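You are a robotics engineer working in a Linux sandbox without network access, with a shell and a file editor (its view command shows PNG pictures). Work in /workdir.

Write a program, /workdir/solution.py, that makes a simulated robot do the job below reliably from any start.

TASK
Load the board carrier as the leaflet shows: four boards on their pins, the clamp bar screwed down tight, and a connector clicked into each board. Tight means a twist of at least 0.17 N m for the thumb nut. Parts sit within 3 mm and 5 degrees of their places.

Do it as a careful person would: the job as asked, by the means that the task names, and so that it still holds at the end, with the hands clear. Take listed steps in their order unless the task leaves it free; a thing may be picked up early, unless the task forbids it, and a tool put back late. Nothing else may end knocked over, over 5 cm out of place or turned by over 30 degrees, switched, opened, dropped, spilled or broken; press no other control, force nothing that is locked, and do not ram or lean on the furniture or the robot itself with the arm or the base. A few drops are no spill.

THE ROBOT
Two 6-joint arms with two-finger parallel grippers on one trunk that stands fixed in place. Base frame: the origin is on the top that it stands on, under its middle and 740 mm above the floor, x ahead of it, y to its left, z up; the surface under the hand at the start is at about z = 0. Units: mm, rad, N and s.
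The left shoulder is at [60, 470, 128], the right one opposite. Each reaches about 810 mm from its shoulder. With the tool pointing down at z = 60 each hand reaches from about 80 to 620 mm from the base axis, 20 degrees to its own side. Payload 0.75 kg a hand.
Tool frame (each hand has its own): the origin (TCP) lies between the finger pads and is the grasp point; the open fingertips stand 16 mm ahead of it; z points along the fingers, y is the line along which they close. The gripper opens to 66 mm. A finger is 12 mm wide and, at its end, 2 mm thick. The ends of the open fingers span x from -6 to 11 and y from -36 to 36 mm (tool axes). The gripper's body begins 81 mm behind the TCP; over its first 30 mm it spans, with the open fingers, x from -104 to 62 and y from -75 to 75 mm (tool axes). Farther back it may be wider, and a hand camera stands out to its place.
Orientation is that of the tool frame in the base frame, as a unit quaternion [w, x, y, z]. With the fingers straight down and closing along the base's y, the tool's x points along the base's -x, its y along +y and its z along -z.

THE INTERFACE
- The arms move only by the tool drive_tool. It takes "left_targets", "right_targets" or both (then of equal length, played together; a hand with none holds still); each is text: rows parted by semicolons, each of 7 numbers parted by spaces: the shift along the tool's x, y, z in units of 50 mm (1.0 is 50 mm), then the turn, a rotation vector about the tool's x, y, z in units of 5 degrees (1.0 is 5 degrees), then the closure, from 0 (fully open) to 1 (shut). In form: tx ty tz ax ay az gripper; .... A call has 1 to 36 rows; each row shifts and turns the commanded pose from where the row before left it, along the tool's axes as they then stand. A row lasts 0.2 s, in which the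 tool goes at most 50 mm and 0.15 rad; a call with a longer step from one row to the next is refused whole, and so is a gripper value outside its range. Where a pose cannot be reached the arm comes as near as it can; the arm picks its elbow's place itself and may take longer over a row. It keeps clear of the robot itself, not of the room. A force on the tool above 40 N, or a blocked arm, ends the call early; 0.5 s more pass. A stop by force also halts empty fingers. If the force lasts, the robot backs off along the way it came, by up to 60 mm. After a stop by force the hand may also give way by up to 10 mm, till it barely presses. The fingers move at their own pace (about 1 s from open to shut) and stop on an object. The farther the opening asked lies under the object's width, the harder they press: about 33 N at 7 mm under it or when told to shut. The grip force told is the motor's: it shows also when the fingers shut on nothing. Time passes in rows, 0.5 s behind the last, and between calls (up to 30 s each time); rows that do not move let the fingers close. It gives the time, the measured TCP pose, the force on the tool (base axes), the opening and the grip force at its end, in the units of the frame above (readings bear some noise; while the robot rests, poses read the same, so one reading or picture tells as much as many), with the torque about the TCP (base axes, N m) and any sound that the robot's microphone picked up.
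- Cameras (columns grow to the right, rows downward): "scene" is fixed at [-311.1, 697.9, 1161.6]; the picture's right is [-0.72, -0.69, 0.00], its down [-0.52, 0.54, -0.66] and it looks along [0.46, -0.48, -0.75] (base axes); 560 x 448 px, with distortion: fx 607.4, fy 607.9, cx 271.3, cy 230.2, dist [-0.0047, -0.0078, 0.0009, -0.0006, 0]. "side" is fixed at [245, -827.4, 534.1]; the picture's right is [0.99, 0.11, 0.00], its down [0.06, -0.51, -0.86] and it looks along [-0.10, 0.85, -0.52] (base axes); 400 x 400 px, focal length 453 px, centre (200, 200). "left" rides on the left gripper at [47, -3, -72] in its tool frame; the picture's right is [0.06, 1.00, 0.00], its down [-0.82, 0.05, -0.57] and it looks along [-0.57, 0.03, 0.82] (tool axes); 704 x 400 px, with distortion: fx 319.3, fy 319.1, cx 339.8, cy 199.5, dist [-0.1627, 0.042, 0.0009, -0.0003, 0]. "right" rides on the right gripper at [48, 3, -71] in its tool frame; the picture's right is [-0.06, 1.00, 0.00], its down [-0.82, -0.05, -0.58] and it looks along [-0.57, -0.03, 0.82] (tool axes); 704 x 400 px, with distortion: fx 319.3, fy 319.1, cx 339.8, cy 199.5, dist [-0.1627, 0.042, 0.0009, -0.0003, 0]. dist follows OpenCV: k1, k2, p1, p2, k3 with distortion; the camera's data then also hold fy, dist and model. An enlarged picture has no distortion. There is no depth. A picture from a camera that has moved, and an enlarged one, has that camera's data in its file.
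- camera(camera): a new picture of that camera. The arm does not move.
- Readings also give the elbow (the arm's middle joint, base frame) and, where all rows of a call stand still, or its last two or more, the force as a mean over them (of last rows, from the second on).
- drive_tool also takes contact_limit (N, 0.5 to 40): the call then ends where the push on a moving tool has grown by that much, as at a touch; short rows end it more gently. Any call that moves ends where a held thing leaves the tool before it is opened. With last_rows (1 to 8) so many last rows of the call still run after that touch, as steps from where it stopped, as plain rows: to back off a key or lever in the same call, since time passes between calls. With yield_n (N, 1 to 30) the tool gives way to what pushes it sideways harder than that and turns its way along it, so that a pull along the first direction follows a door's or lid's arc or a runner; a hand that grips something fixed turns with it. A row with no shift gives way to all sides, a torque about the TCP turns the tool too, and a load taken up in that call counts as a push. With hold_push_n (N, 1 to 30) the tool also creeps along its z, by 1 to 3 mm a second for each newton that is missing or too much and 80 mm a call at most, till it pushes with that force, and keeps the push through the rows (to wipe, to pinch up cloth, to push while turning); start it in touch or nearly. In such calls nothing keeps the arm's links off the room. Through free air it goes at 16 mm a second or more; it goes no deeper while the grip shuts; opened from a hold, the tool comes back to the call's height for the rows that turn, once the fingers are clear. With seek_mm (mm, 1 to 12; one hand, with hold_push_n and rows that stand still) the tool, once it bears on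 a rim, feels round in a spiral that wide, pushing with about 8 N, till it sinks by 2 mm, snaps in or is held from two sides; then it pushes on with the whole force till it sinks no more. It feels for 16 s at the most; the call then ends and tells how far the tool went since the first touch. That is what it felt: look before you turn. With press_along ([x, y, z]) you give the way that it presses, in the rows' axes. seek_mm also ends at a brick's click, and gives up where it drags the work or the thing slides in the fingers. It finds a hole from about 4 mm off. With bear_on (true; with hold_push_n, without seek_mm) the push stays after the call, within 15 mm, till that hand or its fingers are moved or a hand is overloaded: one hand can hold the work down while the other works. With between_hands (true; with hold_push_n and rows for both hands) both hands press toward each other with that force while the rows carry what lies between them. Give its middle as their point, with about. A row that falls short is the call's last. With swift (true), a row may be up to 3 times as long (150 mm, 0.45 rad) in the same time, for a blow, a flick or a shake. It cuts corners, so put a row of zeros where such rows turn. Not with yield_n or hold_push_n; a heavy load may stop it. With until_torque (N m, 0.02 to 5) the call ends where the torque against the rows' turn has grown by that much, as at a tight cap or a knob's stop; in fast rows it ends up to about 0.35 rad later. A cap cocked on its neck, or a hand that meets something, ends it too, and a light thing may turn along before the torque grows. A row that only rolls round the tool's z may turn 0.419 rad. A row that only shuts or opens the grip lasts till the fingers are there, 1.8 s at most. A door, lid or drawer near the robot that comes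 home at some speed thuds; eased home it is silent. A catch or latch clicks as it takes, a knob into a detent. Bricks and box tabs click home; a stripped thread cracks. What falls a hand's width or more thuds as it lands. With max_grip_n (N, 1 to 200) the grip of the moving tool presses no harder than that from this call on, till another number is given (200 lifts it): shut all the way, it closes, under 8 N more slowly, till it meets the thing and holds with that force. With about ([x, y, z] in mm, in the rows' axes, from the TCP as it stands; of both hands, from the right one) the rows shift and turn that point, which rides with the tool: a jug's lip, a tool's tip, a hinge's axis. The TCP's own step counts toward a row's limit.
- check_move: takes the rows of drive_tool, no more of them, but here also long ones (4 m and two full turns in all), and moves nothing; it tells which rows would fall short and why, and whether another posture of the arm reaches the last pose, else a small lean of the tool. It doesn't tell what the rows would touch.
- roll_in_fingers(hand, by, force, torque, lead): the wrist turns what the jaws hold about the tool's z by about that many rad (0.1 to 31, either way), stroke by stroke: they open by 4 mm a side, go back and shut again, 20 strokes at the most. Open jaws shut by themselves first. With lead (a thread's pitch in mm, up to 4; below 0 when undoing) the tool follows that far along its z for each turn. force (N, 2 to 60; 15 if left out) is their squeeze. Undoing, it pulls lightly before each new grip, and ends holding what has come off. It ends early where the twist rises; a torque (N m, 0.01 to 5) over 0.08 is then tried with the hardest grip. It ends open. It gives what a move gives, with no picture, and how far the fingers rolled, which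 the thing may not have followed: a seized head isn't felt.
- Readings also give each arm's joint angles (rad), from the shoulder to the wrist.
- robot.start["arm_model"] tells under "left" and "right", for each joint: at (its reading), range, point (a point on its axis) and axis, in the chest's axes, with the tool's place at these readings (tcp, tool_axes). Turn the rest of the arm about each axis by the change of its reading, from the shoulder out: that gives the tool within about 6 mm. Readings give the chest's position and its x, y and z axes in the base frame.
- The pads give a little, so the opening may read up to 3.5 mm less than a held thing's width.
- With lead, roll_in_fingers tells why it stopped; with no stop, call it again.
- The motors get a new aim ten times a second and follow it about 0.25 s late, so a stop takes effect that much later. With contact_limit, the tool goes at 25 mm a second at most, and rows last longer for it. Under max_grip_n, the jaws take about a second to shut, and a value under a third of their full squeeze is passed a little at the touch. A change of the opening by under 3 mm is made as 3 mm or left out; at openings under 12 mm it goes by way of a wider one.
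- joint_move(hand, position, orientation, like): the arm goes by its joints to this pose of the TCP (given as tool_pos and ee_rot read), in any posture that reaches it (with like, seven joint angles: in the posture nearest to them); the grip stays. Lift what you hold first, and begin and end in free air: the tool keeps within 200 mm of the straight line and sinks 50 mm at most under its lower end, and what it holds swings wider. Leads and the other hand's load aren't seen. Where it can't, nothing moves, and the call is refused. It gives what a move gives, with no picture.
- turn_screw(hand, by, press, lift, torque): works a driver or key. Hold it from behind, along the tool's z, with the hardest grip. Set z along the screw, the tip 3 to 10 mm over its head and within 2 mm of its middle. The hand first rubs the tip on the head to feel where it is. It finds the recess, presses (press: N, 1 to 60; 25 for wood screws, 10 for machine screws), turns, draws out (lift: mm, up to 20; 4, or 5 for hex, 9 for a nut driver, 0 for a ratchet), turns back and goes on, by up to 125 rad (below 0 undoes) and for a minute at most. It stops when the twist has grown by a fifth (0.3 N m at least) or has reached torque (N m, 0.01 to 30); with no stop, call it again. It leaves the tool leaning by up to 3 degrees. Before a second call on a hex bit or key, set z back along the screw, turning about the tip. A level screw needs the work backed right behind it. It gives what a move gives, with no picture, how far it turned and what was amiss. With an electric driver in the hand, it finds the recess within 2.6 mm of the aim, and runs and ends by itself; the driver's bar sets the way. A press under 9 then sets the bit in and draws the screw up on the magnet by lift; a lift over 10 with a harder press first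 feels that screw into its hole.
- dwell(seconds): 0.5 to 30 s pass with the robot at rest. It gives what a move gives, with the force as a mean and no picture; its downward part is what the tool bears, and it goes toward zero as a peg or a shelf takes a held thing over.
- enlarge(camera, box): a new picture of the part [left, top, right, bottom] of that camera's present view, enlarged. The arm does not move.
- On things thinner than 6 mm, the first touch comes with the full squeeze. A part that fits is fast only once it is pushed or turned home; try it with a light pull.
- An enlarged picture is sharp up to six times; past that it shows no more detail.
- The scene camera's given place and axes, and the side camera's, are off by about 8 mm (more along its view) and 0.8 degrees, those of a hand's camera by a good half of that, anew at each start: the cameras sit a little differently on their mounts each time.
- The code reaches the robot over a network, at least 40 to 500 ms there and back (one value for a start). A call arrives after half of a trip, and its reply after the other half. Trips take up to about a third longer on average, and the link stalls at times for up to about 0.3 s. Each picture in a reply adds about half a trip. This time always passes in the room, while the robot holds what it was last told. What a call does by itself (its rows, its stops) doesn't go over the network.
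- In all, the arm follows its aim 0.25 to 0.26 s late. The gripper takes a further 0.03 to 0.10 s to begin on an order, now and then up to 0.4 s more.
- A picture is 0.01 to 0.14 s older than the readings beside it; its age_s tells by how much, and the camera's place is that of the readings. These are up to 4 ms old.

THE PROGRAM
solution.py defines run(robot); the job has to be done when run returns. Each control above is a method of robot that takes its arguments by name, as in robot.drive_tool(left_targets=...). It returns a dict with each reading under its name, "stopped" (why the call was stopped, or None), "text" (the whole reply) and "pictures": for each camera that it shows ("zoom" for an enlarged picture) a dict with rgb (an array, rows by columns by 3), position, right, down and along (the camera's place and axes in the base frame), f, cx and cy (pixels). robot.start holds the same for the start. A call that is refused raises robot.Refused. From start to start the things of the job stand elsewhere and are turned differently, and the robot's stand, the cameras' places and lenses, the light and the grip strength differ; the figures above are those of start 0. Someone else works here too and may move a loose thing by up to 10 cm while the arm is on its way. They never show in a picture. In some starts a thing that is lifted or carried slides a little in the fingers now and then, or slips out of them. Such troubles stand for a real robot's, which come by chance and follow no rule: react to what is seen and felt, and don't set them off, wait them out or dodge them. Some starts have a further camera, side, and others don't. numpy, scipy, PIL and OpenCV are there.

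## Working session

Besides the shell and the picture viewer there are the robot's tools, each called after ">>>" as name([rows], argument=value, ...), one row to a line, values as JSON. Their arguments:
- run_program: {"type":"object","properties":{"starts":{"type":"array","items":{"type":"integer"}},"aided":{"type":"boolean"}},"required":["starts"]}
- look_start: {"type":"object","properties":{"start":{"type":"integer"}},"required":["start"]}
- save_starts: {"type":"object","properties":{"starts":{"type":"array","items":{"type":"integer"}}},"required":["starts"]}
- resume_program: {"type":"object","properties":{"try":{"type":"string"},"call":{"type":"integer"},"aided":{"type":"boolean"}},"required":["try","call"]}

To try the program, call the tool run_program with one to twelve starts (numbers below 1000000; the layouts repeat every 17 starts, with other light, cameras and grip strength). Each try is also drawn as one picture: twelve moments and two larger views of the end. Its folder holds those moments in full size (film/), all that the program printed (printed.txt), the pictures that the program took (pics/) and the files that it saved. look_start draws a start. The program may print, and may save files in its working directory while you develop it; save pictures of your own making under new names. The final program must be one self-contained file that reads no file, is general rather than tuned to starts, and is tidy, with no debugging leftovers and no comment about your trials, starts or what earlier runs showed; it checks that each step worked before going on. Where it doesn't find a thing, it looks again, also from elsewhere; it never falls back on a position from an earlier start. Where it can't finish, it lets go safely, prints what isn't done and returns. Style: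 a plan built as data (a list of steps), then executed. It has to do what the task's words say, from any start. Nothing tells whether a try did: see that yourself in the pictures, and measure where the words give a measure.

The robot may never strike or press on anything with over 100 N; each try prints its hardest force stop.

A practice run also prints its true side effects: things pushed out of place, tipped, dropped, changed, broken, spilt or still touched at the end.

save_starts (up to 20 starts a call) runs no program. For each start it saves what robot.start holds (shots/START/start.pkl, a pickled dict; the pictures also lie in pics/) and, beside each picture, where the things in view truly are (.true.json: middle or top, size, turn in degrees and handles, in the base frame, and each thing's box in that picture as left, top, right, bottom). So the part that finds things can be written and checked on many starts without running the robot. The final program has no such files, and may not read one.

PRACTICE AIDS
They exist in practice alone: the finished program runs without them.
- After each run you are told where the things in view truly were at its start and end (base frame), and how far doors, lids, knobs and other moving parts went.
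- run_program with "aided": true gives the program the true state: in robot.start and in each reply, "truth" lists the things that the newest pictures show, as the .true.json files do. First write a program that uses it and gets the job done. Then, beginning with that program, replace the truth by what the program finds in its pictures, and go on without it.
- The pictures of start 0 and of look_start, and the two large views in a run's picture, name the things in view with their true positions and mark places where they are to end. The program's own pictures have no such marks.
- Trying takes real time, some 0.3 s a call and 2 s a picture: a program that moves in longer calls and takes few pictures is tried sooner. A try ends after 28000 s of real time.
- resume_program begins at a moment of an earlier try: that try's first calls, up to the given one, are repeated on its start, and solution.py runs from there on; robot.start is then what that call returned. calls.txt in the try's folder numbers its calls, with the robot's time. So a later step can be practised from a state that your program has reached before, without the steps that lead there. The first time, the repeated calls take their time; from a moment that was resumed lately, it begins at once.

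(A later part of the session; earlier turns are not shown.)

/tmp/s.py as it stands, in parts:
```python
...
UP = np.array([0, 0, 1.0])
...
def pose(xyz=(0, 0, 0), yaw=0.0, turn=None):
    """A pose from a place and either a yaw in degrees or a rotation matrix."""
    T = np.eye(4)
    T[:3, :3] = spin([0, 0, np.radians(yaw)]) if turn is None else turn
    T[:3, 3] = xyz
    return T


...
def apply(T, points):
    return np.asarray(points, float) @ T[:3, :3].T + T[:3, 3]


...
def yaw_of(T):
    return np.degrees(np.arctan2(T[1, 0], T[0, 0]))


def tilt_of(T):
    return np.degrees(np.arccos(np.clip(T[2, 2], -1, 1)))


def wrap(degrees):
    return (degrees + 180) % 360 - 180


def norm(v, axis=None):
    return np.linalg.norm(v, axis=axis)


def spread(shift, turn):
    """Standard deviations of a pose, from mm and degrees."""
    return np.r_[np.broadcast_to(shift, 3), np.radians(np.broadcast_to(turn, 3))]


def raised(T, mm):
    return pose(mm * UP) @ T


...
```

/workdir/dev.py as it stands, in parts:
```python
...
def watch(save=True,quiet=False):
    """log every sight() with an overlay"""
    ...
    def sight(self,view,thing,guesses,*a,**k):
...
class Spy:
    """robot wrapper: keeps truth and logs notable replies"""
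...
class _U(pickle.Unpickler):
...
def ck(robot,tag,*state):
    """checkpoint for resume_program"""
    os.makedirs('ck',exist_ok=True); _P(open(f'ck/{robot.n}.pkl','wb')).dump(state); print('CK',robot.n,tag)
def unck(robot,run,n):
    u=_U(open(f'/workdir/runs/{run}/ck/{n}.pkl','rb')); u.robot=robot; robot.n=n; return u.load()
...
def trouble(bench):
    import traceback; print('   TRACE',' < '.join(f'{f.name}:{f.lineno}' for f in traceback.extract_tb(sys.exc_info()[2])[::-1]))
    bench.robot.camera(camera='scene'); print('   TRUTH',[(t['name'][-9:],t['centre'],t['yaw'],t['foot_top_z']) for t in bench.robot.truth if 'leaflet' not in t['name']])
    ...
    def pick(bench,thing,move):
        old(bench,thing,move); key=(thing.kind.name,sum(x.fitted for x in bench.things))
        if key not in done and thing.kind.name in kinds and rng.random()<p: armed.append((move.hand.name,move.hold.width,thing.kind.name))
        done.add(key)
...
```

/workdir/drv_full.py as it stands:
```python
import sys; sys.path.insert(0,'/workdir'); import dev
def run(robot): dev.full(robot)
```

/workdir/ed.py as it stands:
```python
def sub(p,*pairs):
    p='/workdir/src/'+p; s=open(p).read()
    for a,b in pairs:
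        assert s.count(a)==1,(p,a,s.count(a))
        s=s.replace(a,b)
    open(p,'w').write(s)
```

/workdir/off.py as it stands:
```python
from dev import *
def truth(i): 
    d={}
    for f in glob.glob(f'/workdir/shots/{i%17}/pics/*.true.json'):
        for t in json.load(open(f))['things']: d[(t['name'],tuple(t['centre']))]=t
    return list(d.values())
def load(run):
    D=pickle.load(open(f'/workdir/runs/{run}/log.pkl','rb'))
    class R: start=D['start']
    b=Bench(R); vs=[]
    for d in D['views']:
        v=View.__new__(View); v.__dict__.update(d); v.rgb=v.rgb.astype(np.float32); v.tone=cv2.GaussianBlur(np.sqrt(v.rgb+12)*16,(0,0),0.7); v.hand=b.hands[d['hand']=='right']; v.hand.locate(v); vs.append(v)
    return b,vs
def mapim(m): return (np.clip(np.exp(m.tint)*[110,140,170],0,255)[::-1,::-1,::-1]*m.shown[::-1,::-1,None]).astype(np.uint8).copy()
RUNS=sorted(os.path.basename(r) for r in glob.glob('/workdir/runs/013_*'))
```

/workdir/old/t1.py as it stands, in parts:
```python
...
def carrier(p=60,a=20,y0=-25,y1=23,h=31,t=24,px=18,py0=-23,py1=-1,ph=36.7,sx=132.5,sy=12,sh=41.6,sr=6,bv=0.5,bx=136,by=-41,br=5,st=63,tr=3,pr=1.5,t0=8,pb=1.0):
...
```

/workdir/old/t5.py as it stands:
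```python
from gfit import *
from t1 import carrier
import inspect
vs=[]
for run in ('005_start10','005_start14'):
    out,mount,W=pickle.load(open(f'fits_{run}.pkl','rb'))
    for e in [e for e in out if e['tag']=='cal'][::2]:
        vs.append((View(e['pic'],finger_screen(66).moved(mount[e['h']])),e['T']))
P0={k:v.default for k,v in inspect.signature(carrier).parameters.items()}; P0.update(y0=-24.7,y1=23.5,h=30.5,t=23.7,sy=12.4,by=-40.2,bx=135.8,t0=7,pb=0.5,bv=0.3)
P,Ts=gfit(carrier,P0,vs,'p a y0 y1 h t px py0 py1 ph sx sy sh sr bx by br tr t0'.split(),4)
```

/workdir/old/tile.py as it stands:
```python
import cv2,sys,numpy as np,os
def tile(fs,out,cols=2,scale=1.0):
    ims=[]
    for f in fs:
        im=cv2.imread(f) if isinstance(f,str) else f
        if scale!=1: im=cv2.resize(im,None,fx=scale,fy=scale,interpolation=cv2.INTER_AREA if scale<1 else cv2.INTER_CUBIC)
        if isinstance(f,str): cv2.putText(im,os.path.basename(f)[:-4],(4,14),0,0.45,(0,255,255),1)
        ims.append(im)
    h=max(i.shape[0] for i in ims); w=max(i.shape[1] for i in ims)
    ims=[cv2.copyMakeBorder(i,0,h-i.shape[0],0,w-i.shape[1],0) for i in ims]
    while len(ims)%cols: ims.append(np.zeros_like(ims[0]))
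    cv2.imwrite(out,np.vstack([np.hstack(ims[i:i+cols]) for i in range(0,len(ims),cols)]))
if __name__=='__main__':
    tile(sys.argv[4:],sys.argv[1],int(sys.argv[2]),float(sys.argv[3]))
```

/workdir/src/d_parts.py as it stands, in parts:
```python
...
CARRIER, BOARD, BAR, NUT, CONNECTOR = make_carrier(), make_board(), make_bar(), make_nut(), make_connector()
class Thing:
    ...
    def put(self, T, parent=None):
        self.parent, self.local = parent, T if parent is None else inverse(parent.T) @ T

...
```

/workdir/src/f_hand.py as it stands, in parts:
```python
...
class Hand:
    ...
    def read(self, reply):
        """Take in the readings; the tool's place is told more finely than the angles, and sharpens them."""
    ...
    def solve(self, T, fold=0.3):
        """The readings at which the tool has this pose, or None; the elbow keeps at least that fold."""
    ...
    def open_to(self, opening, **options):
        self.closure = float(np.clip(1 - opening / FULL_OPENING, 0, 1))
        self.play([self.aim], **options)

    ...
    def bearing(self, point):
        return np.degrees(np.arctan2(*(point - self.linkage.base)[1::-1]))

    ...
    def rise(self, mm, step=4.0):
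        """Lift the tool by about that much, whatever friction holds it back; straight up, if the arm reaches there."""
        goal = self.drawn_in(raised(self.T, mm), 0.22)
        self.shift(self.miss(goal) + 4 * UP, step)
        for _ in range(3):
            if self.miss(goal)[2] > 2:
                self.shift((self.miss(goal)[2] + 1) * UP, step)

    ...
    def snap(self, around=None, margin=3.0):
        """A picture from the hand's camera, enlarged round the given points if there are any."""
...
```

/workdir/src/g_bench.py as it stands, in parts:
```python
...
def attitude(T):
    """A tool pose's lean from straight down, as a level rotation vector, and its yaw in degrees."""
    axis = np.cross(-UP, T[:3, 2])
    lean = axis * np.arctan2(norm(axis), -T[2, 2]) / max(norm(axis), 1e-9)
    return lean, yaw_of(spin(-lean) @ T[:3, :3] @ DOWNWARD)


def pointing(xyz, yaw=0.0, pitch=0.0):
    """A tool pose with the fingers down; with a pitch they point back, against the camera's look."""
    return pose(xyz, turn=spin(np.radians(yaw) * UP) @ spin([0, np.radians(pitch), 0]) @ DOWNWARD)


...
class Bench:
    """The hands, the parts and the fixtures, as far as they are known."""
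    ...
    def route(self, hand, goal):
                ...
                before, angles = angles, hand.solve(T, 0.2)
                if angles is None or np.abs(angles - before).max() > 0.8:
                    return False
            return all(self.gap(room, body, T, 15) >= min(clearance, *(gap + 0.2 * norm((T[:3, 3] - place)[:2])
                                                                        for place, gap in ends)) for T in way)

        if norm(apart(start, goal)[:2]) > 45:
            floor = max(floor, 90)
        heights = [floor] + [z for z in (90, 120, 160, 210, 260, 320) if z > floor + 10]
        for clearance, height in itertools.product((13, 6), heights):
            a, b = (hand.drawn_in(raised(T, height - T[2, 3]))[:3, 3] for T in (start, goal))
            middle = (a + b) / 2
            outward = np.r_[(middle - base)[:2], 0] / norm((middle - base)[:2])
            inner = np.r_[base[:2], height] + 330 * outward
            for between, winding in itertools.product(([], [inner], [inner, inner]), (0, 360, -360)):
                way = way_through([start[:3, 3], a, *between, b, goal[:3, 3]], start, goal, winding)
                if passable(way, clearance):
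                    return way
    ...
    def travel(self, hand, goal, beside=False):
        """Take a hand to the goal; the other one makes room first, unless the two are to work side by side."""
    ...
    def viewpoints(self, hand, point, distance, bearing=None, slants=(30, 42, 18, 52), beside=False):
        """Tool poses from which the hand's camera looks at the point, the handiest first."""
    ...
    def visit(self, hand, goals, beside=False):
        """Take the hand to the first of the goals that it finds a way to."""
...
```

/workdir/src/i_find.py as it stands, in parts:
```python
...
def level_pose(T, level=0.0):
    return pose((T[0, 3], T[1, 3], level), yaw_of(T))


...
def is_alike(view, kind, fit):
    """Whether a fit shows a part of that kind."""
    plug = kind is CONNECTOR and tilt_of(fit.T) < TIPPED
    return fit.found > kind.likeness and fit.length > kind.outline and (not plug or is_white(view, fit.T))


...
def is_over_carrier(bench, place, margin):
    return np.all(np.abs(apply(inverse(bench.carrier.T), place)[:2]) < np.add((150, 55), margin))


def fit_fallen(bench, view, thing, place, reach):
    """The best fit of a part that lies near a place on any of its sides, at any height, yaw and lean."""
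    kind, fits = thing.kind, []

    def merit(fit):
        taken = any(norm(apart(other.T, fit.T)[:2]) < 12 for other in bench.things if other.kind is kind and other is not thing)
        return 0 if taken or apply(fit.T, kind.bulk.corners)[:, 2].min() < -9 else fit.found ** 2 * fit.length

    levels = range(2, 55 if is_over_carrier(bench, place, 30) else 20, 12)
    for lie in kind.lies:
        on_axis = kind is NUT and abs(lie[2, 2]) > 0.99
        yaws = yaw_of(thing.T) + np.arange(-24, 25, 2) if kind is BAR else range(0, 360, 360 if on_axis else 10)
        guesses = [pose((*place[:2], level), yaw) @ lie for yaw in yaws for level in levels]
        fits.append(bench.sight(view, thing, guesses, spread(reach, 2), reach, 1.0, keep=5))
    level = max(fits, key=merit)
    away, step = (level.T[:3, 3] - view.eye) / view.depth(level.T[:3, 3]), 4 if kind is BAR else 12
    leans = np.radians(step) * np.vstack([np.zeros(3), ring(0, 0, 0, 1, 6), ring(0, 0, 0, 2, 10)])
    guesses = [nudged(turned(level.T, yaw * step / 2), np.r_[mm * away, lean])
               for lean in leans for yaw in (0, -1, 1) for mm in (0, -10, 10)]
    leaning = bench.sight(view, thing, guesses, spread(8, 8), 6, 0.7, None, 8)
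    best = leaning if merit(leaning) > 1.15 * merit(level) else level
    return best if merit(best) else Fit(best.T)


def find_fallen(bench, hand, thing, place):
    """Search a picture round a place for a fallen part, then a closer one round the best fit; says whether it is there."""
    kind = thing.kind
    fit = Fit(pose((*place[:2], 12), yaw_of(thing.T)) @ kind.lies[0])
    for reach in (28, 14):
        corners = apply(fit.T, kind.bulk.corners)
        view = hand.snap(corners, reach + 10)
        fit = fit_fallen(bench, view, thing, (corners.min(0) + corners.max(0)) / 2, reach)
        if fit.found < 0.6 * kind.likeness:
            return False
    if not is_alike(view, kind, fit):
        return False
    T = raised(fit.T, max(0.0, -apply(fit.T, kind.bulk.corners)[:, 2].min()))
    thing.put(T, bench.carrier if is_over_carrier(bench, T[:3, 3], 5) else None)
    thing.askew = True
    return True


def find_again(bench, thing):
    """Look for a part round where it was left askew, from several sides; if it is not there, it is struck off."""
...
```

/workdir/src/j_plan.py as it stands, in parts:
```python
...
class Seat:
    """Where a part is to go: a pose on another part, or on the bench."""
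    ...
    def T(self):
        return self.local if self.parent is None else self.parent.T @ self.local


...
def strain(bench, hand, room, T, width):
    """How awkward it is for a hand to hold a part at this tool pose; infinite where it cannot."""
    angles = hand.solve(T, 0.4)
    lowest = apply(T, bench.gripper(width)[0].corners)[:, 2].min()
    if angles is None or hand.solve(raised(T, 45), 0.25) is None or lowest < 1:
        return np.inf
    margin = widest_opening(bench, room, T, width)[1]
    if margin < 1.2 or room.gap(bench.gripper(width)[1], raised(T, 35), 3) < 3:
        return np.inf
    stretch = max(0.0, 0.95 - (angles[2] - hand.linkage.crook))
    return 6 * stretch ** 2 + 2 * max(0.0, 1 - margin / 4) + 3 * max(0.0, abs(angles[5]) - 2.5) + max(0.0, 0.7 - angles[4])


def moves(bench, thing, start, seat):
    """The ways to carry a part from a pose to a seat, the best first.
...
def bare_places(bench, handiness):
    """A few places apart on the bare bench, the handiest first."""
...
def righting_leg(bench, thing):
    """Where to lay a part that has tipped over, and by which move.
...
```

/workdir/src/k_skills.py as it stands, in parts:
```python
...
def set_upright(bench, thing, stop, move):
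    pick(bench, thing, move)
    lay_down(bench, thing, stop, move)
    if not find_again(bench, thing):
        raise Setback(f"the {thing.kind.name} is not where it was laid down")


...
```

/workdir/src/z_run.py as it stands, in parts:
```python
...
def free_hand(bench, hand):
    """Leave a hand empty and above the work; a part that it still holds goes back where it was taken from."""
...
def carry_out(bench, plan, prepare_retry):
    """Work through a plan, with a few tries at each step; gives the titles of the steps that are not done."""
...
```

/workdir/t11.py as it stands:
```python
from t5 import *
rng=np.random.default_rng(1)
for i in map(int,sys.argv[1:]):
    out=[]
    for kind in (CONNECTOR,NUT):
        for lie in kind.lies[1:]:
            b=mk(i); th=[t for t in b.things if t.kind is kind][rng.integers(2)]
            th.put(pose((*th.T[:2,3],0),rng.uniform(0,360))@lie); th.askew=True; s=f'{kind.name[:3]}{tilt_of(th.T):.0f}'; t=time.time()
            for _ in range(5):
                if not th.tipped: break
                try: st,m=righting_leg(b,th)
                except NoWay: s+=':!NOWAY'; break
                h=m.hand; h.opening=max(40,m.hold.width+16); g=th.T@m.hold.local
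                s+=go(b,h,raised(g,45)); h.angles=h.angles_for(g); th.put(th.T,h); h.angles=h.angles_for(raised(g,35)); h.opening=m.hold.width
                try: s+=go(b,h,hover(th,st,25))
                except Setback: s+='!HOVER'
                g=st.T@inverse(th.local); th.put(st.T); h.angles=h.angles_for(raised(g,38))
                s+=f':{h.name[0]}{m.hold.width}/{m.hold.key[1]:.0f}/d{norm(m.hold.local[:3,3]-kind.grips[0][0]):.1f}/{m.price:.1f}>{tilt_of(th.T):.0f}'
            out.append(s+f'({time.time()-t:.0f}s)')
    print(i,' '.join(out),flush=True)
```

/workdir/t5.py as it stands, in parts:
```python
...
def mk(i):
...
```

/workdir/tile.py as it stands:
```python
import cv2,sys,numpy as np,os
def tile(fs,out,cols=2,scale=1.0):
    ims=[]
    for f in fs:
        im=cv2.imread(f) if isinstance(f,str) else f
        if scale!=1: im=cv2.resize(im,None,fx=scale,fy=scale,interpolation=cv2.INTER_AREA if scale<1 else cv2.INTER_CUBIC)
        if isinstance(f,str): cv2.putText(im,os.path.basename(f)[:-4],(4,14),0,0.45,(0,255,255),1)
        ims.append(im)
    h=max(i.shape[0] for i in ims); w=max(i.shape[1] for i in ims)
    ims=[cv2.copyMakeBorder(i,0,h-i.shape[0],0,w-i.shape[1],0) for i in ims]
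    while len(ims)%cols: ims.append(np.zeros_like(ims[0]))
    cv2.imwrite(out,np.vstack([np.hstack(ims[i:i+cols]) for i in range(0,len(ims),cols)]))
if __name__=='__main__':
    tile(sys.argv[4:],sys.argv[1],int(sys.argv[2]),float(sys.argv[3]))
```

```bash
cd /workdir && python3 - <<'E'
from ed import sub
sub('g_bench.py',("""        heights = [floor] + [z for z in (90, 120, 160, 210, 260, 320) if z > floor + 10]
""","""        heights = [floor] + sorted((90, 120, 160, 210, 260, 320), key=lambda z: z < floor)
"""))
sub('j_plan.py',("""    if angles is None or hand.solve(raised(T, 45), 0.25) is None or lowest < 1:""","""    if angles is None or abs(angles[5]) > 2.9 or hand.solve(raised(T, 45), 0.25) is None or lowest < 1:"""))
E
(python3 t11.py 2 16 1 3 > /tmp/a.txt 2>&1 & python3 t5.py 0 1 2 3 4 5 6 7 > /tmp/b.txt 2>&1; wait; python3 t5.py 8 9 10 11 > /tmp/c.txt 2>&1 & python3 t5.py 12 13 14 15 16 > /tmp/d.txt; wait; cat /tmp/a.txt; cat /tmp/t5_*.txt | sed 's/ [0-9]*$//' | sort -n > /tmp/old.txt; cat /tmp/[bcd].txt | sed 's/ [0-9]*$//' | sort -n | diff /tmp/old.txt -)
```

```text
2 con90:r24/0/d11.5/0.0>90:r24/42/d16.0/1.8>0(0s) con100:l24/0/d11.5/0.0>100:l24/42/d14.5/1.8>10(1s) con92:r12/42/d13.0/1.3>2(0s) con90:r12/0/d11.5/0.0>90:r12/42/d13.0/1.1>0(1s) con118:r12/0/d11.5/0.0>118:r12/42/d11.5/1.8>28(0s) nut180:r24/18/d15.0/1.4>180:r24/42/d16.5/2.1>90:r24/42/d15.0/1.7>0(1s) nut90:r24/0/d10.5/0.0>90:r24/42/d15.0/2.1>0(0s) nut39:r24/20/d12.0/0.7>0(0s)
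16 con90:r24/0/d11.5/0.0>90:r24/42/d16.0/1.7>0(0s) con100:r24/-18/d13.0/0.7>100:r24/42/d13.0/1.6>10(0s) con92:r12/18/d11.5/1.2>92:r12/42/d16.0/2.5>2(1s) con90:r12/18/d11.5/0.4>90:r12/42/d13.0/1.1>0(1s) con118:r12/42/d11.5/0.8>28(0s) nut180:r24/42/d16.5/2.0>90:r24/42/d15.0/1.7>0(1s) nut90:r24/42/d15.0/1.7>0(0s) nut39:r24/20/d12.0/0.7>0(0s)
1 con90:l24/0/d11.5/0.0>90:r24/42/d16.0/2.1>0(0s) con100:r24/0/d11.5/0.0>100:r24/42/d13.0/2.3>10(0s) con92:l12/0/d11.5/0.0>92:l12/42/d13.0/1.3>2(1s) con90:r12/0/d11.5/0.0>90:r12/42/d13.0/1.1>0(1s) con118:r12/0/d11.5/0.0>118:r12/42/d11.5/0.8>28(0s) nut180:r24/42/d16.5/2.0>90:r24/42/d15.0/1.7>0(1s) nut90:l24/42/d15.0/2.1>0(0s) nut39:r24/0/d10.5/0.0>39:r24/20/d12.0/0.7>0(0s)
3 con90:r24/42/d16.0/1.7>0(0s) con100:r24/0/d11.5/0.0>100:r24/42/d13.0/1.1>10(0s) con92:r12/42/d16.0/2.0>2(0s) con90:r12/42/d13.0/1.1>0(0s) con118:r12/0/d11.5/0.0>118:r12/42/d11.5/0.8>28(0s) nut180:r24/42/d16.5/2.0>90:r24/42/d15.0/1.7>0(0s) nut90:r24/0/d10.5/0.0>90:r24/42/d15.0/1.7>0(0s) nut39:r24/20/d12.0/0.8>0(0s)
4c4
< 3 boa:l54/24/2.8 boa:l44/0/1.0 boa:l44/0/0.3 boa:l54/0/0.6 bar:r16/12/0.9 nut:r24/0/0.0 [r5.2] nut:l24/0/0.0 [l5.2] con:r24/0/1.0 con:r24/0/0.3 con:r24/0/0.3 con:r12/24/2.6:l24/-12/1.1
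---
> 3 boa:l54/24/2.8 boa:l44/0/1.0 boa:l44/0/0.3 boa:l54/0/0.6 bar:r16/12/0.9 nut:r24/0/0.0 [r5.2] nut:l24/0/0.0 [l5.2] con:r24/0/1.0 con:r24/0/0.3 con:r24/0/0.3 con:l24/-36/3.1:l24/-12/1.1
9,11c9,11
< 8 boa:r54/24/3.5 boa:l54/-12/2.7:r54/0/0.9 boa:l54/24/4.5 boa:l44/12/3.1 bar:r16/0/0.0 nut:r24/0/0.0 [r4.0] nut:r24/0/0.0 [r2.8] con:r24/0/1.0 con:r24/0/0.3 con:r24/0/0.3 con:r24/12/1.1
< 9 boa:r54/0/0.8 boa:r54/0/0.8 boa:r44/0/0.8 boa:r44/0/1.7 bar:r16/0/0.0 nut:r24/0/0.0 [r5.2] nut:r24/36/1.8:r24/0/0.0 [r5.2] con:r24/12/1.2 con:r24/12/1.1 con:r24/0/0.5 con:r24/0/1.8
< 10 boa:l54/24/3.7 boa:l44/0/1.0 boa:l44/0/0.3 boa:l54/0/0.6 bar:r16/0/0.3 nut:l24/0/1.2 [l5.2] nut:r24/0/0.0 [r5.2] con:r24/0/1.0 con:r24/0/0.3 con:r24/0/0.3 con:r24/0/3.6
---
> 8 boa:r54/24/3.5 boa:l54/-12/2.7:r54/0/0.9 boa:l54/-12/3.1:r54/0/0.9 boa:l44/12/3.1 bar:r16/0/0.0 nut:r24/0/0.0 [r4.0] nut:r24/0/0.0 [r2.8] con:r24/0/1.0 con:r24/0/0.3 con:r24/0/0.3 con:r24/12/1.1
> 9 boa:r54/0/0.8 boa:r54/0/0.8 boa:r44/0/0.8 boa:r44/0/1.7 bar:r16/0/0.0 nut:r24/0/0.0 [r5.2] nut:r24/36/1.8:r24/0/0.0 [r5.2] con:r24/12/1.2 con:r24/12/1.1 con:r24/0/0.5 con:r24/12/2.2
> 10 boa:l54/24/3.7 boa:l44/0/1.0 boa:l44/0/0.3 boa:l54/0/0.6 bar:r16/0/0.3 nut:l24/0/1.2 [l5.2] nut:r24/0/0.0 [r5.2] con:r24/0/1.0 con:r24/0/0.3 con:r24/0/0.3 con:r12/0/0.2:l24/0/1.0
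17c17
< 16 boa:r54/24/4.8 boa:l54/0/0.9:r54/0/1.1 boa:l54/-12/2.9 boa:l54/0/0.9 bar:r16/0/0.0 nut:r24/0/0.0 [r5.2] nut:r24/0/0.0 [r5.2] con:r24/12/1.1 con:r24/0/0.3 con:r24/0/0.3 con:r24/12/1.1
---
> 16 boa:l54/0/0.9:r54/0/1.1 boa:l54/0/0.9:r54/0/1.1 boa:l54/-12/2.9 boa:l54/0/0.9 bar:r16/0/0.0 nut:r24/0/0.0 [r5.2] nut:r24/0/0.0 [r5.2] con:r24/12/1.1 con:r24/0/0.3 con:r24/0/0.3 con:r24/12/1.1
```

```bash
cd /workdir && python3 - <<'E'
from ed import sub
sub('j_plan.py',("""    if angles is None or abs(angles[5]) > 2.9 or hand.solve(raised(T, 45), 0.25) is None or lowest < 1:""","""    if angles is None or hand.solve(raised(T, 45), 0.25) is None or lowest < 1:"""))
E
(python3 t11.py 2 16 1 3 4 > /tmp/a.txt 2>&1 & python3 t11.py 8 13 16 6 7 > /tmp/b.txt 2>&1; wait; cat /tmp/a.txt /tmp/b.txt | tr ' ' '\n' | grep -c . ;cat /tmp/a.txt /tmp/b.txt | tr ' ' '\n' | grep '!')
cat >> dev.py <<'E'

def tipping(robot,n_con=3,n_nut=1):
    """dev test of setting upright: lay parts down tipped, then let the program's own recovery work"""
    sys.stdout=open('log.txt','w',buffering=1); t=time.time(); watch(); spy=Spy(robot)
    b=Bench(spy); print(carry_out(b,[("cameras checked", get_ready), ("carrier and parts found", take_stock)], park))
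    ck(spy,'stock',b); tipping_on(b,n_con,n_nut); print('WALL',time.time()-t)
def tipping_on(b,n_con,n_nut):
    rng=np.random.default_rng(int(abs(b.carrier.T[0,3]*10)))
    todo=[t for t in b.things if t.kind is CONNECTOR][:n_con]+[t for t in b.things if t.kind is NUT][:n_nut]
    for k,th in enumerate(todo):
        try:
            place=bare_places(b,lambda p:norm(p-[300,-200,0]))[0]; g=k%2 if th.kind is CONNECTOR else 0
            ms=[m for m in moves(b,th,th.T,Seat(None,pose(place,yaw_of(th.T)))) if m.hold.key[0]==th.kind.grips[g] and m.hold.key[2]==0]
            if not ms: print('skip'); continue
            m=ms[0]; pick(b,th,m); h=m.hand
            b.travel(h,pointing(place+(70 if th.kind is CONNECTOR else 75)*UP,h.bearing(place),-80 if th.kind is NUT else rng.choice([-55,-65])))
            h.open_to(m.hold.width+10); h.open_to(0); th.put(level_pose(th.T,20)); th.askew=True; h.rise(60)
            b.robot.camera(camera='scene'); print('TIP',th.kind.name,min(((t['centre'],t['yaw'],t['foot_top_z']) for t in b.robot.truth if th.kind.name in t['name']),key=lambda t:norm(t[0][:2]-place[:2])))
            ck(b.robot,'tipped',b,th); right(b,th)
        except (Setback,b.robot.Refused) as e:
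            print('setback',e); trouble(b)
            for h in b.hands: free_hand(b,h)
def right(b,th):
    print('FOUND',find_again(b,th),th.T[:3,3],tilt_of(th.T))
    for _ in range(4):
        if th not in b.things or not th.tipped: break
        st,m=righting_leg(b,th); print('==',m.hand.name,m.hold.width,m.hold.key,round(m.price,1),tilt_of(st.T),b.robot.n)
        set_upright(b,th,st,m); b.robot.camera(camera='scene')
        print('NOW',th.T[:3,3],round(tilt_of(th.T)),min(((t['centre'],t['yaw'],t['foot_top_z']) for t in b.robot.truth if th.kind.name in t['name']),key=lambda t:norm(t[0][:2]-th.T[:2,3])))
E
cat > solution.py <<'E'
import sys; sys.path.insert(0,'/workdir'); import dev
def run(robot): dev.tipping(robot,4,2)
E
```

```text
90
con90:!NOWAY(0s)
con100:!NOWAY(0s)
con118:!NOWAY(0s)
```

>>> run_program(starts=[56], aided=true)

```text
start 56: the program ran to its end; ended at 365 s after 230 calls; force stops 0; side effects: none; picture: runs/042_start56/film.png
truly, at the start (base frame, mm): board carrier middle [180.0, 32.0, 31.0], turned 107.0 degrees; sensor board middle [328.0, 344.0, 17.0], turned -94.0 degrees; sensor board middle [321.0, 270.0, 17.0], turned -99.0 degrees; sensor board middle [412.0, 336.0, 17.0], turned -97.0 degrees; sensor board middle [405.0, 262.0, 17.0], turned -93.0 degrees; clamp bar middle [435.0, 60.0, 17.0], turned -89.0 degrees; sensor connector middle [215.0, -240.0, 19.0], turned -57.0 degrees; sensor connector middle [368.0, -171.0, 19.0], turned 73.0 degrees; sensor connector middle [331.0, 90.0, 19.0], turned -177.0 degrees; sensor connector middle [323.0, -196.0, 19.0], turned 116.0 degrees; thumb nut middle [303.0, -297.0, 7.0], turned -32.0 degrees; thumb nut middle [473.0, -343.0, 7.0], turned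 115.0 degrees; bar rest middle [435.0, 60.0, 6.0], turned -89.0 degrees; carrier leaflet middle [595.0, 25.0, 133.0], turned -96.0 degrees; board rest middle [367.0, 303.0, 6.0], turned -96.0 degrees
truly, at the end (base frame, mm): board carrier middle [180.0, 32.0, 31.0], turned 107.0 degrees; sensor board middle [328.0, 344.0, 17.0], turned -94.0 degrees; sensor board middle [321.0, 270.0, 17.0], turned -99.0 degrees; sensor board middle [412.0, 336.0, 17.0], turned -97.0 degrees; sensor board middle [405.0, 262.0, 17.0], turned -93.0 degrees; clamp bar middle [435.0, 60.0, 17.0], turned -89.0 degrees; sensor connector middle [215.0, -240.0, 19.0], turned -57.0 degrees; sensor connector middle [367.0, -170.0, 19.0], turned 73.0 degrees; sensor connector middle [331.0, 90.0, 19.0], turned -177.0 degrees; sensor connector middle [322.0, -197.0, 19.0], turned 116.0 degrees; thumb nut middle [299.0, -302.0, 7.0], turned -24.0 degrees; thumb nut middle [474.0, -345.0, 7.0], turned 114.0 degrees; red scrap tray middle [315.0, 510.0, 15.0], turned -90.0 degrees; board rest middle [367.0, 303.0, 6.0], turned -96.0 degrees; scorched sensor plug middle [414.0, 680.0, 19.0], turned -84.0 degrees; bar rest middle [435.0, 60.0, 6.0], turned -89.0 degrees
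```

```bash
cd /workdir && grep -E "^(TIP|FOUND|NOW|==|setback|skip|WALL)|TRACE" runs/042_start56/log.txt | cut -c1-200; grep -n NOWAY /tmp/a.txt /tmp/b.txt | cut -c1-30
```

```text
setback no clear way for the right hand
   TRACE route:105 < travel:113 < tipping_on:145
setback no clear way for the right hand
   TRACE route:105 < travel:113 < tipping_on:145
skip
setback no clear way for the right hand
   TRACE route:105 < travel:113 < tipping_on:145
setback no clear way for the right hand
   TRACE route:105 < travel:113 < tipping_on:145
setback the right hand was stopped: stopped in row 10 (right hand): the held thing left the tool; the commanded pose is now the measured one
   TRACE play:92 < shift:116 < rise:170 < pick:131 < tipping_on:144
WALL 418.22842597961426
/tmp/b.txt:5:7 con90:!NOWAY(0s
```

```bash
cd /workdir && python3 - <<'E'
s=open('dev.py').read()
s=s.replace("""b.travel(h,pointing(place+(70 if th.kind is CONNECTOR else 75)*UP,h.bearing(place),-80 if th.kind is NUT else rng.choice([-55,-65])))""",
"""pp=rng.choice([-60,60]) if th.kind is CONNECTOR else -80
            b.visit(h,(T for T in (pointing(place+(55 if pp<0 else 62)*UP,h.bearing(place)+y,pp) for y in (90,-90,60,-60,120,-120,0,180,150,-150,30,-30)) if h.solve(T,0.4) is not None))""")
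s+='''
def tipping_again(robot,name,n,a,c):
    sys.stdout=open('log.txt','w',buffering=1); t=time.time(); watch(); b,=unck(Spy(robot),name,n); tipping_on(b,a,c); print('WALL',time.time()-t)
'''
open('dev.py','w').write(s)
E
grep CK runs/042_start56/log.txt; sed -n 1,3p runs/042_start56/calls.txt
cat > t13.py <<'E'
from t5 import *
b=mk(7)
for t in b.things: print(t.kind.name,t.T[:2,3])
print(bare_places(b,lambda p:norm(p-[300,-200,0])))
E
python3 t13.py; tail -1 /tmp/b.txt
```

```text
CK 0 cameras checked
CK 7 carrier and parts found
CK 88 stock
1 0.9 s joint_move
2 5.4 s drive_tool
3 6.3 s joint_move
carrier [217.  47.]
board [199. 351.]
board [193. 277.]
board [283. 344.]
board [276. 270.]
bar [414.  93.]
connector [ 563. -189.]
connector [ 372. -218.]
connector [ 381. -109.]
connector [ 317. -210.]
nut [ 328. -362.]
nut [ 406. -279.]
[array([ 250., -200.,    0.]), array([ 290., -140.,    0.]), array([ 270., -260.,    0.]), array([ 330., -280.,    0.]), array([ 230., -140.,    0.])]
7 con90:!NOWAY(0s) con100:!NOWAY(0s) con92:r12/42/d13.0/1.4>2(0s) con90:r12/42/d13.0/1.6>0(0s) con118:!NOWAY(0s) nut180:r24/42/d16.5/2.0>90:r24/42/d15.0/2.8>0(0s) nut90:r24/42/d15.0/2.1>0(0s) nut39:r24/20/d12.0/0.7>0(0s)
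```

```bash
cd /workdir && cat > solution.py <<'E'
import sys; sys.path.insert(0,'/workdir'); import dev
def run(robot): dev.tipping_again(robot,'042_start56',88,4,2)
E
```

```text
(no output)
```

>>> resume_program(try="042_start56", call=88, aided=true)

```text
start 56: the program ran to its end; ended at 768 s after 342 calls; force stops 0; side effects: none; picture: runs/043_start56/film.png
truly, at the start (base frame, mm): board carrier middle [180.0, 32.0, 31.0], turned 107.0 degrees; sensor board middle [328.0, 344.0, 17.0], turned -94.0 degrees; sensor board middle [321.0, 270.0, 17.0], turned -99.0 degrees; sensor board middle [412.0, 336.0, 17.0], turned -97.0 degrees; sensor board middle [405.0, 262.0, 17.0], turned -93.0 degrees; clamp bar middle [435.0, 60.0, 17.0], turned -89.0 degrees; sensor connector middle [215.0, -240.0, 19.0], turned -57.0 degrees; sensor connector middle [368.0, -171.0, 19.0], turned 73.0 degrees; sensor connector middle [331.0, 90.0, 19.0], turned -177.0 degrees; sensor connector middle [323.0, -196.0, 19.0], turned 116.0 degrees; thumb nut middle [303.0, -297.0, 7.0], turned -32.0 degrees; thumb nut middle [473.0, -343.0, 7.0], turned 115.0 degrees; bar rest middle [435.0, 60.0, 6.0], turned -89.0 degrees; carrier leaflet middle [595.0, 25.0, 133.0], turned -96.0 degrees; board rest middle [367.0, 303.0, 6.0], turned -96.0 degrees
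truly, at the end (base frame, mm): board carrier middle [180.0, 32.0, 31.0], turned 107.0 degrees; sensor board middle [328.0, 344.0, 17.0], turned -94.0 degrees; sensor board middle [321.0, 270.0, 17.0], turned -99.0 degrees; sensor board middle [412.0, 336.0, 17.0], turned -97.0 degrees; sensor board middle [405.0, 262.0, 17.0], turned -93.0 degrees; clamp bar middle [435.0, 60.0, 17.0], turned -89.0 degrees; sensor connector middle [333.0, -241.0, 7.0], turned -32.0 degrees; sensor connector middle [211.0, -161.0, 19.0], turned -1.0 degrees; sensor connector middle [331.0, 90.0, 19.0], turned -177.0 degrees; sensor connector middle [367.0, -321.0, 19.0], turned -92.0 degrees; thumb nut middle [296.0, -304.0, 7.0], turned -23.0 degrees; thumb nut middle [388.0, -260.0, 7.0], turned 63.0 degrees; red scrap tray middle [315.0, 510.0, 15.0], turned -90.0 degrees; board rest middle [367.0, 303.0, 6.0], turned -96.0 degrees; scorched sensor plug middle [414.0, 680.0, 19.0], turned -84.0 degrees; bar rest middle [435.0, 60.0, 6.0], turned -89.0 degrees
```

```bash
cd /workdir; d=$(ls -d runs/* | tail -1); echo $d; grep -E "^(TIP|FOUND|NOW|==|setback|skip|WALL)|TRACE" $d/log.txt | cut -c1-200
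```

```text
runs/043_start56
TIP connector ([263.0, -198.0, 12.0], -42.0, [0.0, 24.0])
FOUND True [ 281.73 -207.84   12.48] 91.0702045817952
== right 12 (0, 0) 0.0 91.0702045817952 111
NOW [ 273.79 -147.97   17.11] 91 ([289.0, -141.0, 12.0], -154.0, [0.0, 24.0])
== right 12 (0, 42) 1.1 0.5090705580163858 145
NOW [ 215.09 -156.23    0.2 ] 1 ([211.0, -161.0, 19.0], -1.0, [0.0, 38.0])
TIP connector ([299.0, -223.0, 12.0], 141.0, [0.0, 24.0])
FOUND True [ 315.13 -234.36   12.38] 90.77753279489515
== right 12 (0, 0) 0.0 90.77753279489515 199
NOW [ 374.49 -258.85   12.36] 91 ([368.0, -244.0, 12.0], 93.0, [0.0, 24.0])
== right 12 (0, 42) 1.1 0.5659326950222027 229
NOW [ 375.58 -317.42    0.04] 0 ([368.0, -321.0, 19.0], -93.0, [0.0, 38.0])
skip
TIP connector ([271.0, -193.0, 7.0], 51.0, [0.0, 14.0])
FOUND True [ 291.25 -201.66    6.73] 90.51873547642269
== right 24 (0, 0) 0.0 90.51873547642269 285
NOW [ 322.86 -257.53   17.1 ] 93 ([333.0, -241.0, 7.0], -32.0, [0.0, 14.0])
== right 24 (0, 42) 1.1 3.34232140657929 318
setback the connector is not seen at the height where it should be
   TRACE see_resting:19 < pick:119 < set_upright:230 < right:158 < tipping_on:149
TIP nut ([296.0, -208.0, 7.0], -105.0, [0.0, 14.0])
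FOUND True [ 301.29 -203.29   14.02] 179.9084105195755
== right 24 (90, 42) 2.0 90.0 348
NOW [ 387.2  -193.36   12.14] 91 ([386.0, -204.0, 11.0], -151.0, [-5.0, 27.0])
== right 24 (0, 42) 1.7 0.5933506240358141 384
NOW [ 393.6  -255.88    0.07] 1 ([388.0, -260.0, 7.0], 63.0, [0.0, 14.0])
setback the nut is not in the right hand
   TRACE check_grip:60 < pick:132 < tipping_on:144
WALL 703.987627029419
```

```bash
cd /workdir && python3 - <<'E'
from ed import sub
sub('i_find.py',("""    levels = range(2, 55 if is_over_carrier(bench, place, 30) else 20, 12)
""","""    levels = range(2, 65 if is_over_carrier(bench, place, 30) else 20, 12)
"""),
("""def find_fallen(bench, hand, thing, place):
""",'''def cross_check(bench, view, thing, T):
    """Fit a part from another side, along the line on which a picture showed it; one picture judges distance badly."""
    hand, place, kind = view.hand, T[:3, 3], thing.kind
    bearings = attitude(hand.T)[1] + np.array([-1, 1]) * (40 if kind is BAR else 80)
    bearing = min(bearings, key=lambda yaw: abs(wrap(yaw - hand.bearing(place))))
    bench.visit(hand, bench.viewpoints(hand, place, 330 if kind is BAR else 230, bearing))
    guesses = [pose((place - view.eye) * share) @ T for share in np.linspace(-0.12, 0.12, 25)]
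    other = hand.snap(np.vstack([apply(guess, kind.bulk.corners) for guess in guesses]), 4)
    return bench.sight(other, thing, guesses, spread(2, 3), 3, 0.6, None)


def find_fallen(bench, hand, thing, place):
'''),
("""    if not is_alike(view, kind, fit):
        return False
    T = raised""","""    if not is_alike(view, kind, fit):
        return False
    fit = cross_check(bench, view, thing, fit.T)
    if fit.found < 0.8 * kind.likeness:
        return False
    T = raised"""))
E
grep CK runs/043_start56/log.txt
cat >> dev.py <<'E'
def right_again(robot,name,n):
    sys.stdout=open('log.txt','w',buffering=1); t=time.time(); watch(); b,th=unck(Spy(robot),name,n); right(b,th); print('WALL',time.time()-t)
E
```

```text
CK 107 tipped
CK 195 tipped
CK 281 tipped
CK 344 tipped
```

```bash
cd /workdir && cat > solution.py <<'E'
import sys; sys.path.insert(0,'/workdir'); import dev
def run(robot): dev.right_again(robot,'043_start56',281)
E
sed -n 279,283p runs/043_start56/calls.txt; wc -l runs/043_start56/calls.txt
```

```text
279 510.9 s drive_tool
280 512.2 s drive_tool
281 512.4 s camera
282 519.7 s drive_tool
283 521.4 s drive_tool
430 runs/043_start56/calls.txt
```

>>> resume_program(try="043_start56", call=281, aided=true)

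```text
start 56: the program ran to its end; ended at 718 s after 120 calls; force stops 0; side effects: none; picture: runs/044_start56/film.png
truly, at the start (base frame, mm): board carrier middle [180.0, 32.0, 31.0], turned 107.0 degrees; sensor board middle [328.0, 344.0, 17.0], turned -94.0 degrees; sensor board middle [321.0, 270.0, 17.0], turned -99.0 degrees; sensor board middle [412.0, 336.0, 17.0], turned -97.0 degrees; sensor board middle [405.0, 262.0, 17.0], turned -93.0 degrees; clamp bar middle [435.0, 60.0, 17.0], turned -89.0 degrees; sensor connector middle [215.0, -240.0, 19.0], turned -57.0 degrees; sensor connector middle [368.0, -171.0, 19.0], turned 73.0 degrees; sensor connector middle [331.0, 90.0, 19.0], turned -177.0 degrees; sensor connector middle [323.0, -196.0, 19.0], turned 116.0 degrees; thumb nut middle [303.0, -297.0, 7.0], turned -32.0 degrees; thumb nut middle [473.0, -343.0, 7.0], turned 115.0 degrees; bar rest middle [435.0, 60.0, 6.0], turned -89.0 degrees; carrier leaflet middle [595.0, 25.0, 133.0], turned -96.0 degrees; board rest middle [367.0, 303.0, 6.0], turned -96.0 degrees
truly, at the end (base frame, mm): board carrier middle [180.0, 32.0, 31.0], turned 107.0 degrees; sensor board middle [328.0, 344.0, 17.0], turned -94.0 degrees; sensor board middle [321.0, 270.0, 17.0], turned -99.0 degrees; sensor board middle [412.0, 336.0, 17.0], turned -97.0 degrees; sensor board middle [405.0, 262.0, 17.0], turned -93.0 degrees; clamp bar middle [435.0, 60.0, 17.0], turned -89.0 degrees; sensor connector middle [248.0, -301.0, 19.0], turned -121.0 degrees; sensor connector middle [211.0, -161.0, 19.0], turned -1.0 degrees; sensor connector middle [331.0, 90.0, 19.0], turned -177.0 degrees; sensor connector middle [315.0,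 -213.0, 7.0], turned 31.0 degrees; thumb nut middle [303.0, -297.0, 7.0], turned -32.0 degrees; thumb nut middle [473.0, -343.0, 7.0], turned 115.0 degrees; red scrap tray middle [315.0, 510.0, 15.0], turned -90.0 degrees; board rest middle [367.0, 303.0, 6.0], turned -96.0 degrees; scorched sensor plug middle [414.0, 680.0, 19.0], turned -84.0 degrees; bar rest middle [435.0, 60.0, 6.0], turned -89.0 degrees
```

```bash
cd /workdir; d=$(ls -d runs/* | tail -1); echo $d; grep -E "^(TIP|FOUND|NOW|==|setback|skip|WALL)|TRACE|cross_che" $d/log.txt | cut -c1-200
```

```text
runs/044_start56
 56 cross_che r conne f=0.65 L=366 at [ 302.3 -205.    12. ] yaw 55.4 tilt 102.9 d [  9.6   9.2 -24.8   0.6  -0.9  -0.5] 0.1s
FOUND True [ 302.31 -205.     12.  ] 102.86995164598451
== right 24 (0, 0) 0.0 102.86995164598451 293
 73 cross_che r conne f=0.59 L=356 at [ 351.3 -258.2    4.1] yaw 0.3 tilt 90.6 d [ 11.7   7.6 -27.5  -0.9  -0.9   0.4] 0.1s
NOW [ 351.3  -258.19    6.36] 91 ([346.0, -242.0, 7.0], -1.0, [0.0, 14.0])
== right 24 (0, 0) 0.0 90.55738196085896 330
 90 cross_che r conne f=0.66 L=334 at [ 287.7 -254.9    7. ] yaw -30.9 tilt 90.8 d [  9.1   9.9 -24.4  -1.1   0.4  -0.3] 0.1s
NOW [ 287.73 -254.87    6.99] 91 ([293.0, -243.0, 7.0], -32.0, [0.0, 14.0])
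== right 24 (0, 42) 1.4 0.7848715884722804 364
107 cross_che r conne f=0.61 L=323 at [ 254.  -298.5    0.6] yaw -119.9 tilt 0.5 d [ 10.   10.4 -27.6   0.2   0.3   0.3] 0.1s
NOW [ 253.98 -298.46    0.63] 0 ([248.0, -301.0, 19.0], -121.0, [0.0, 38.0])
WALL 294.648068189621
```

```bash
cd /workdir && cp drv_full.py solution.py
```

```text
(no output)
```

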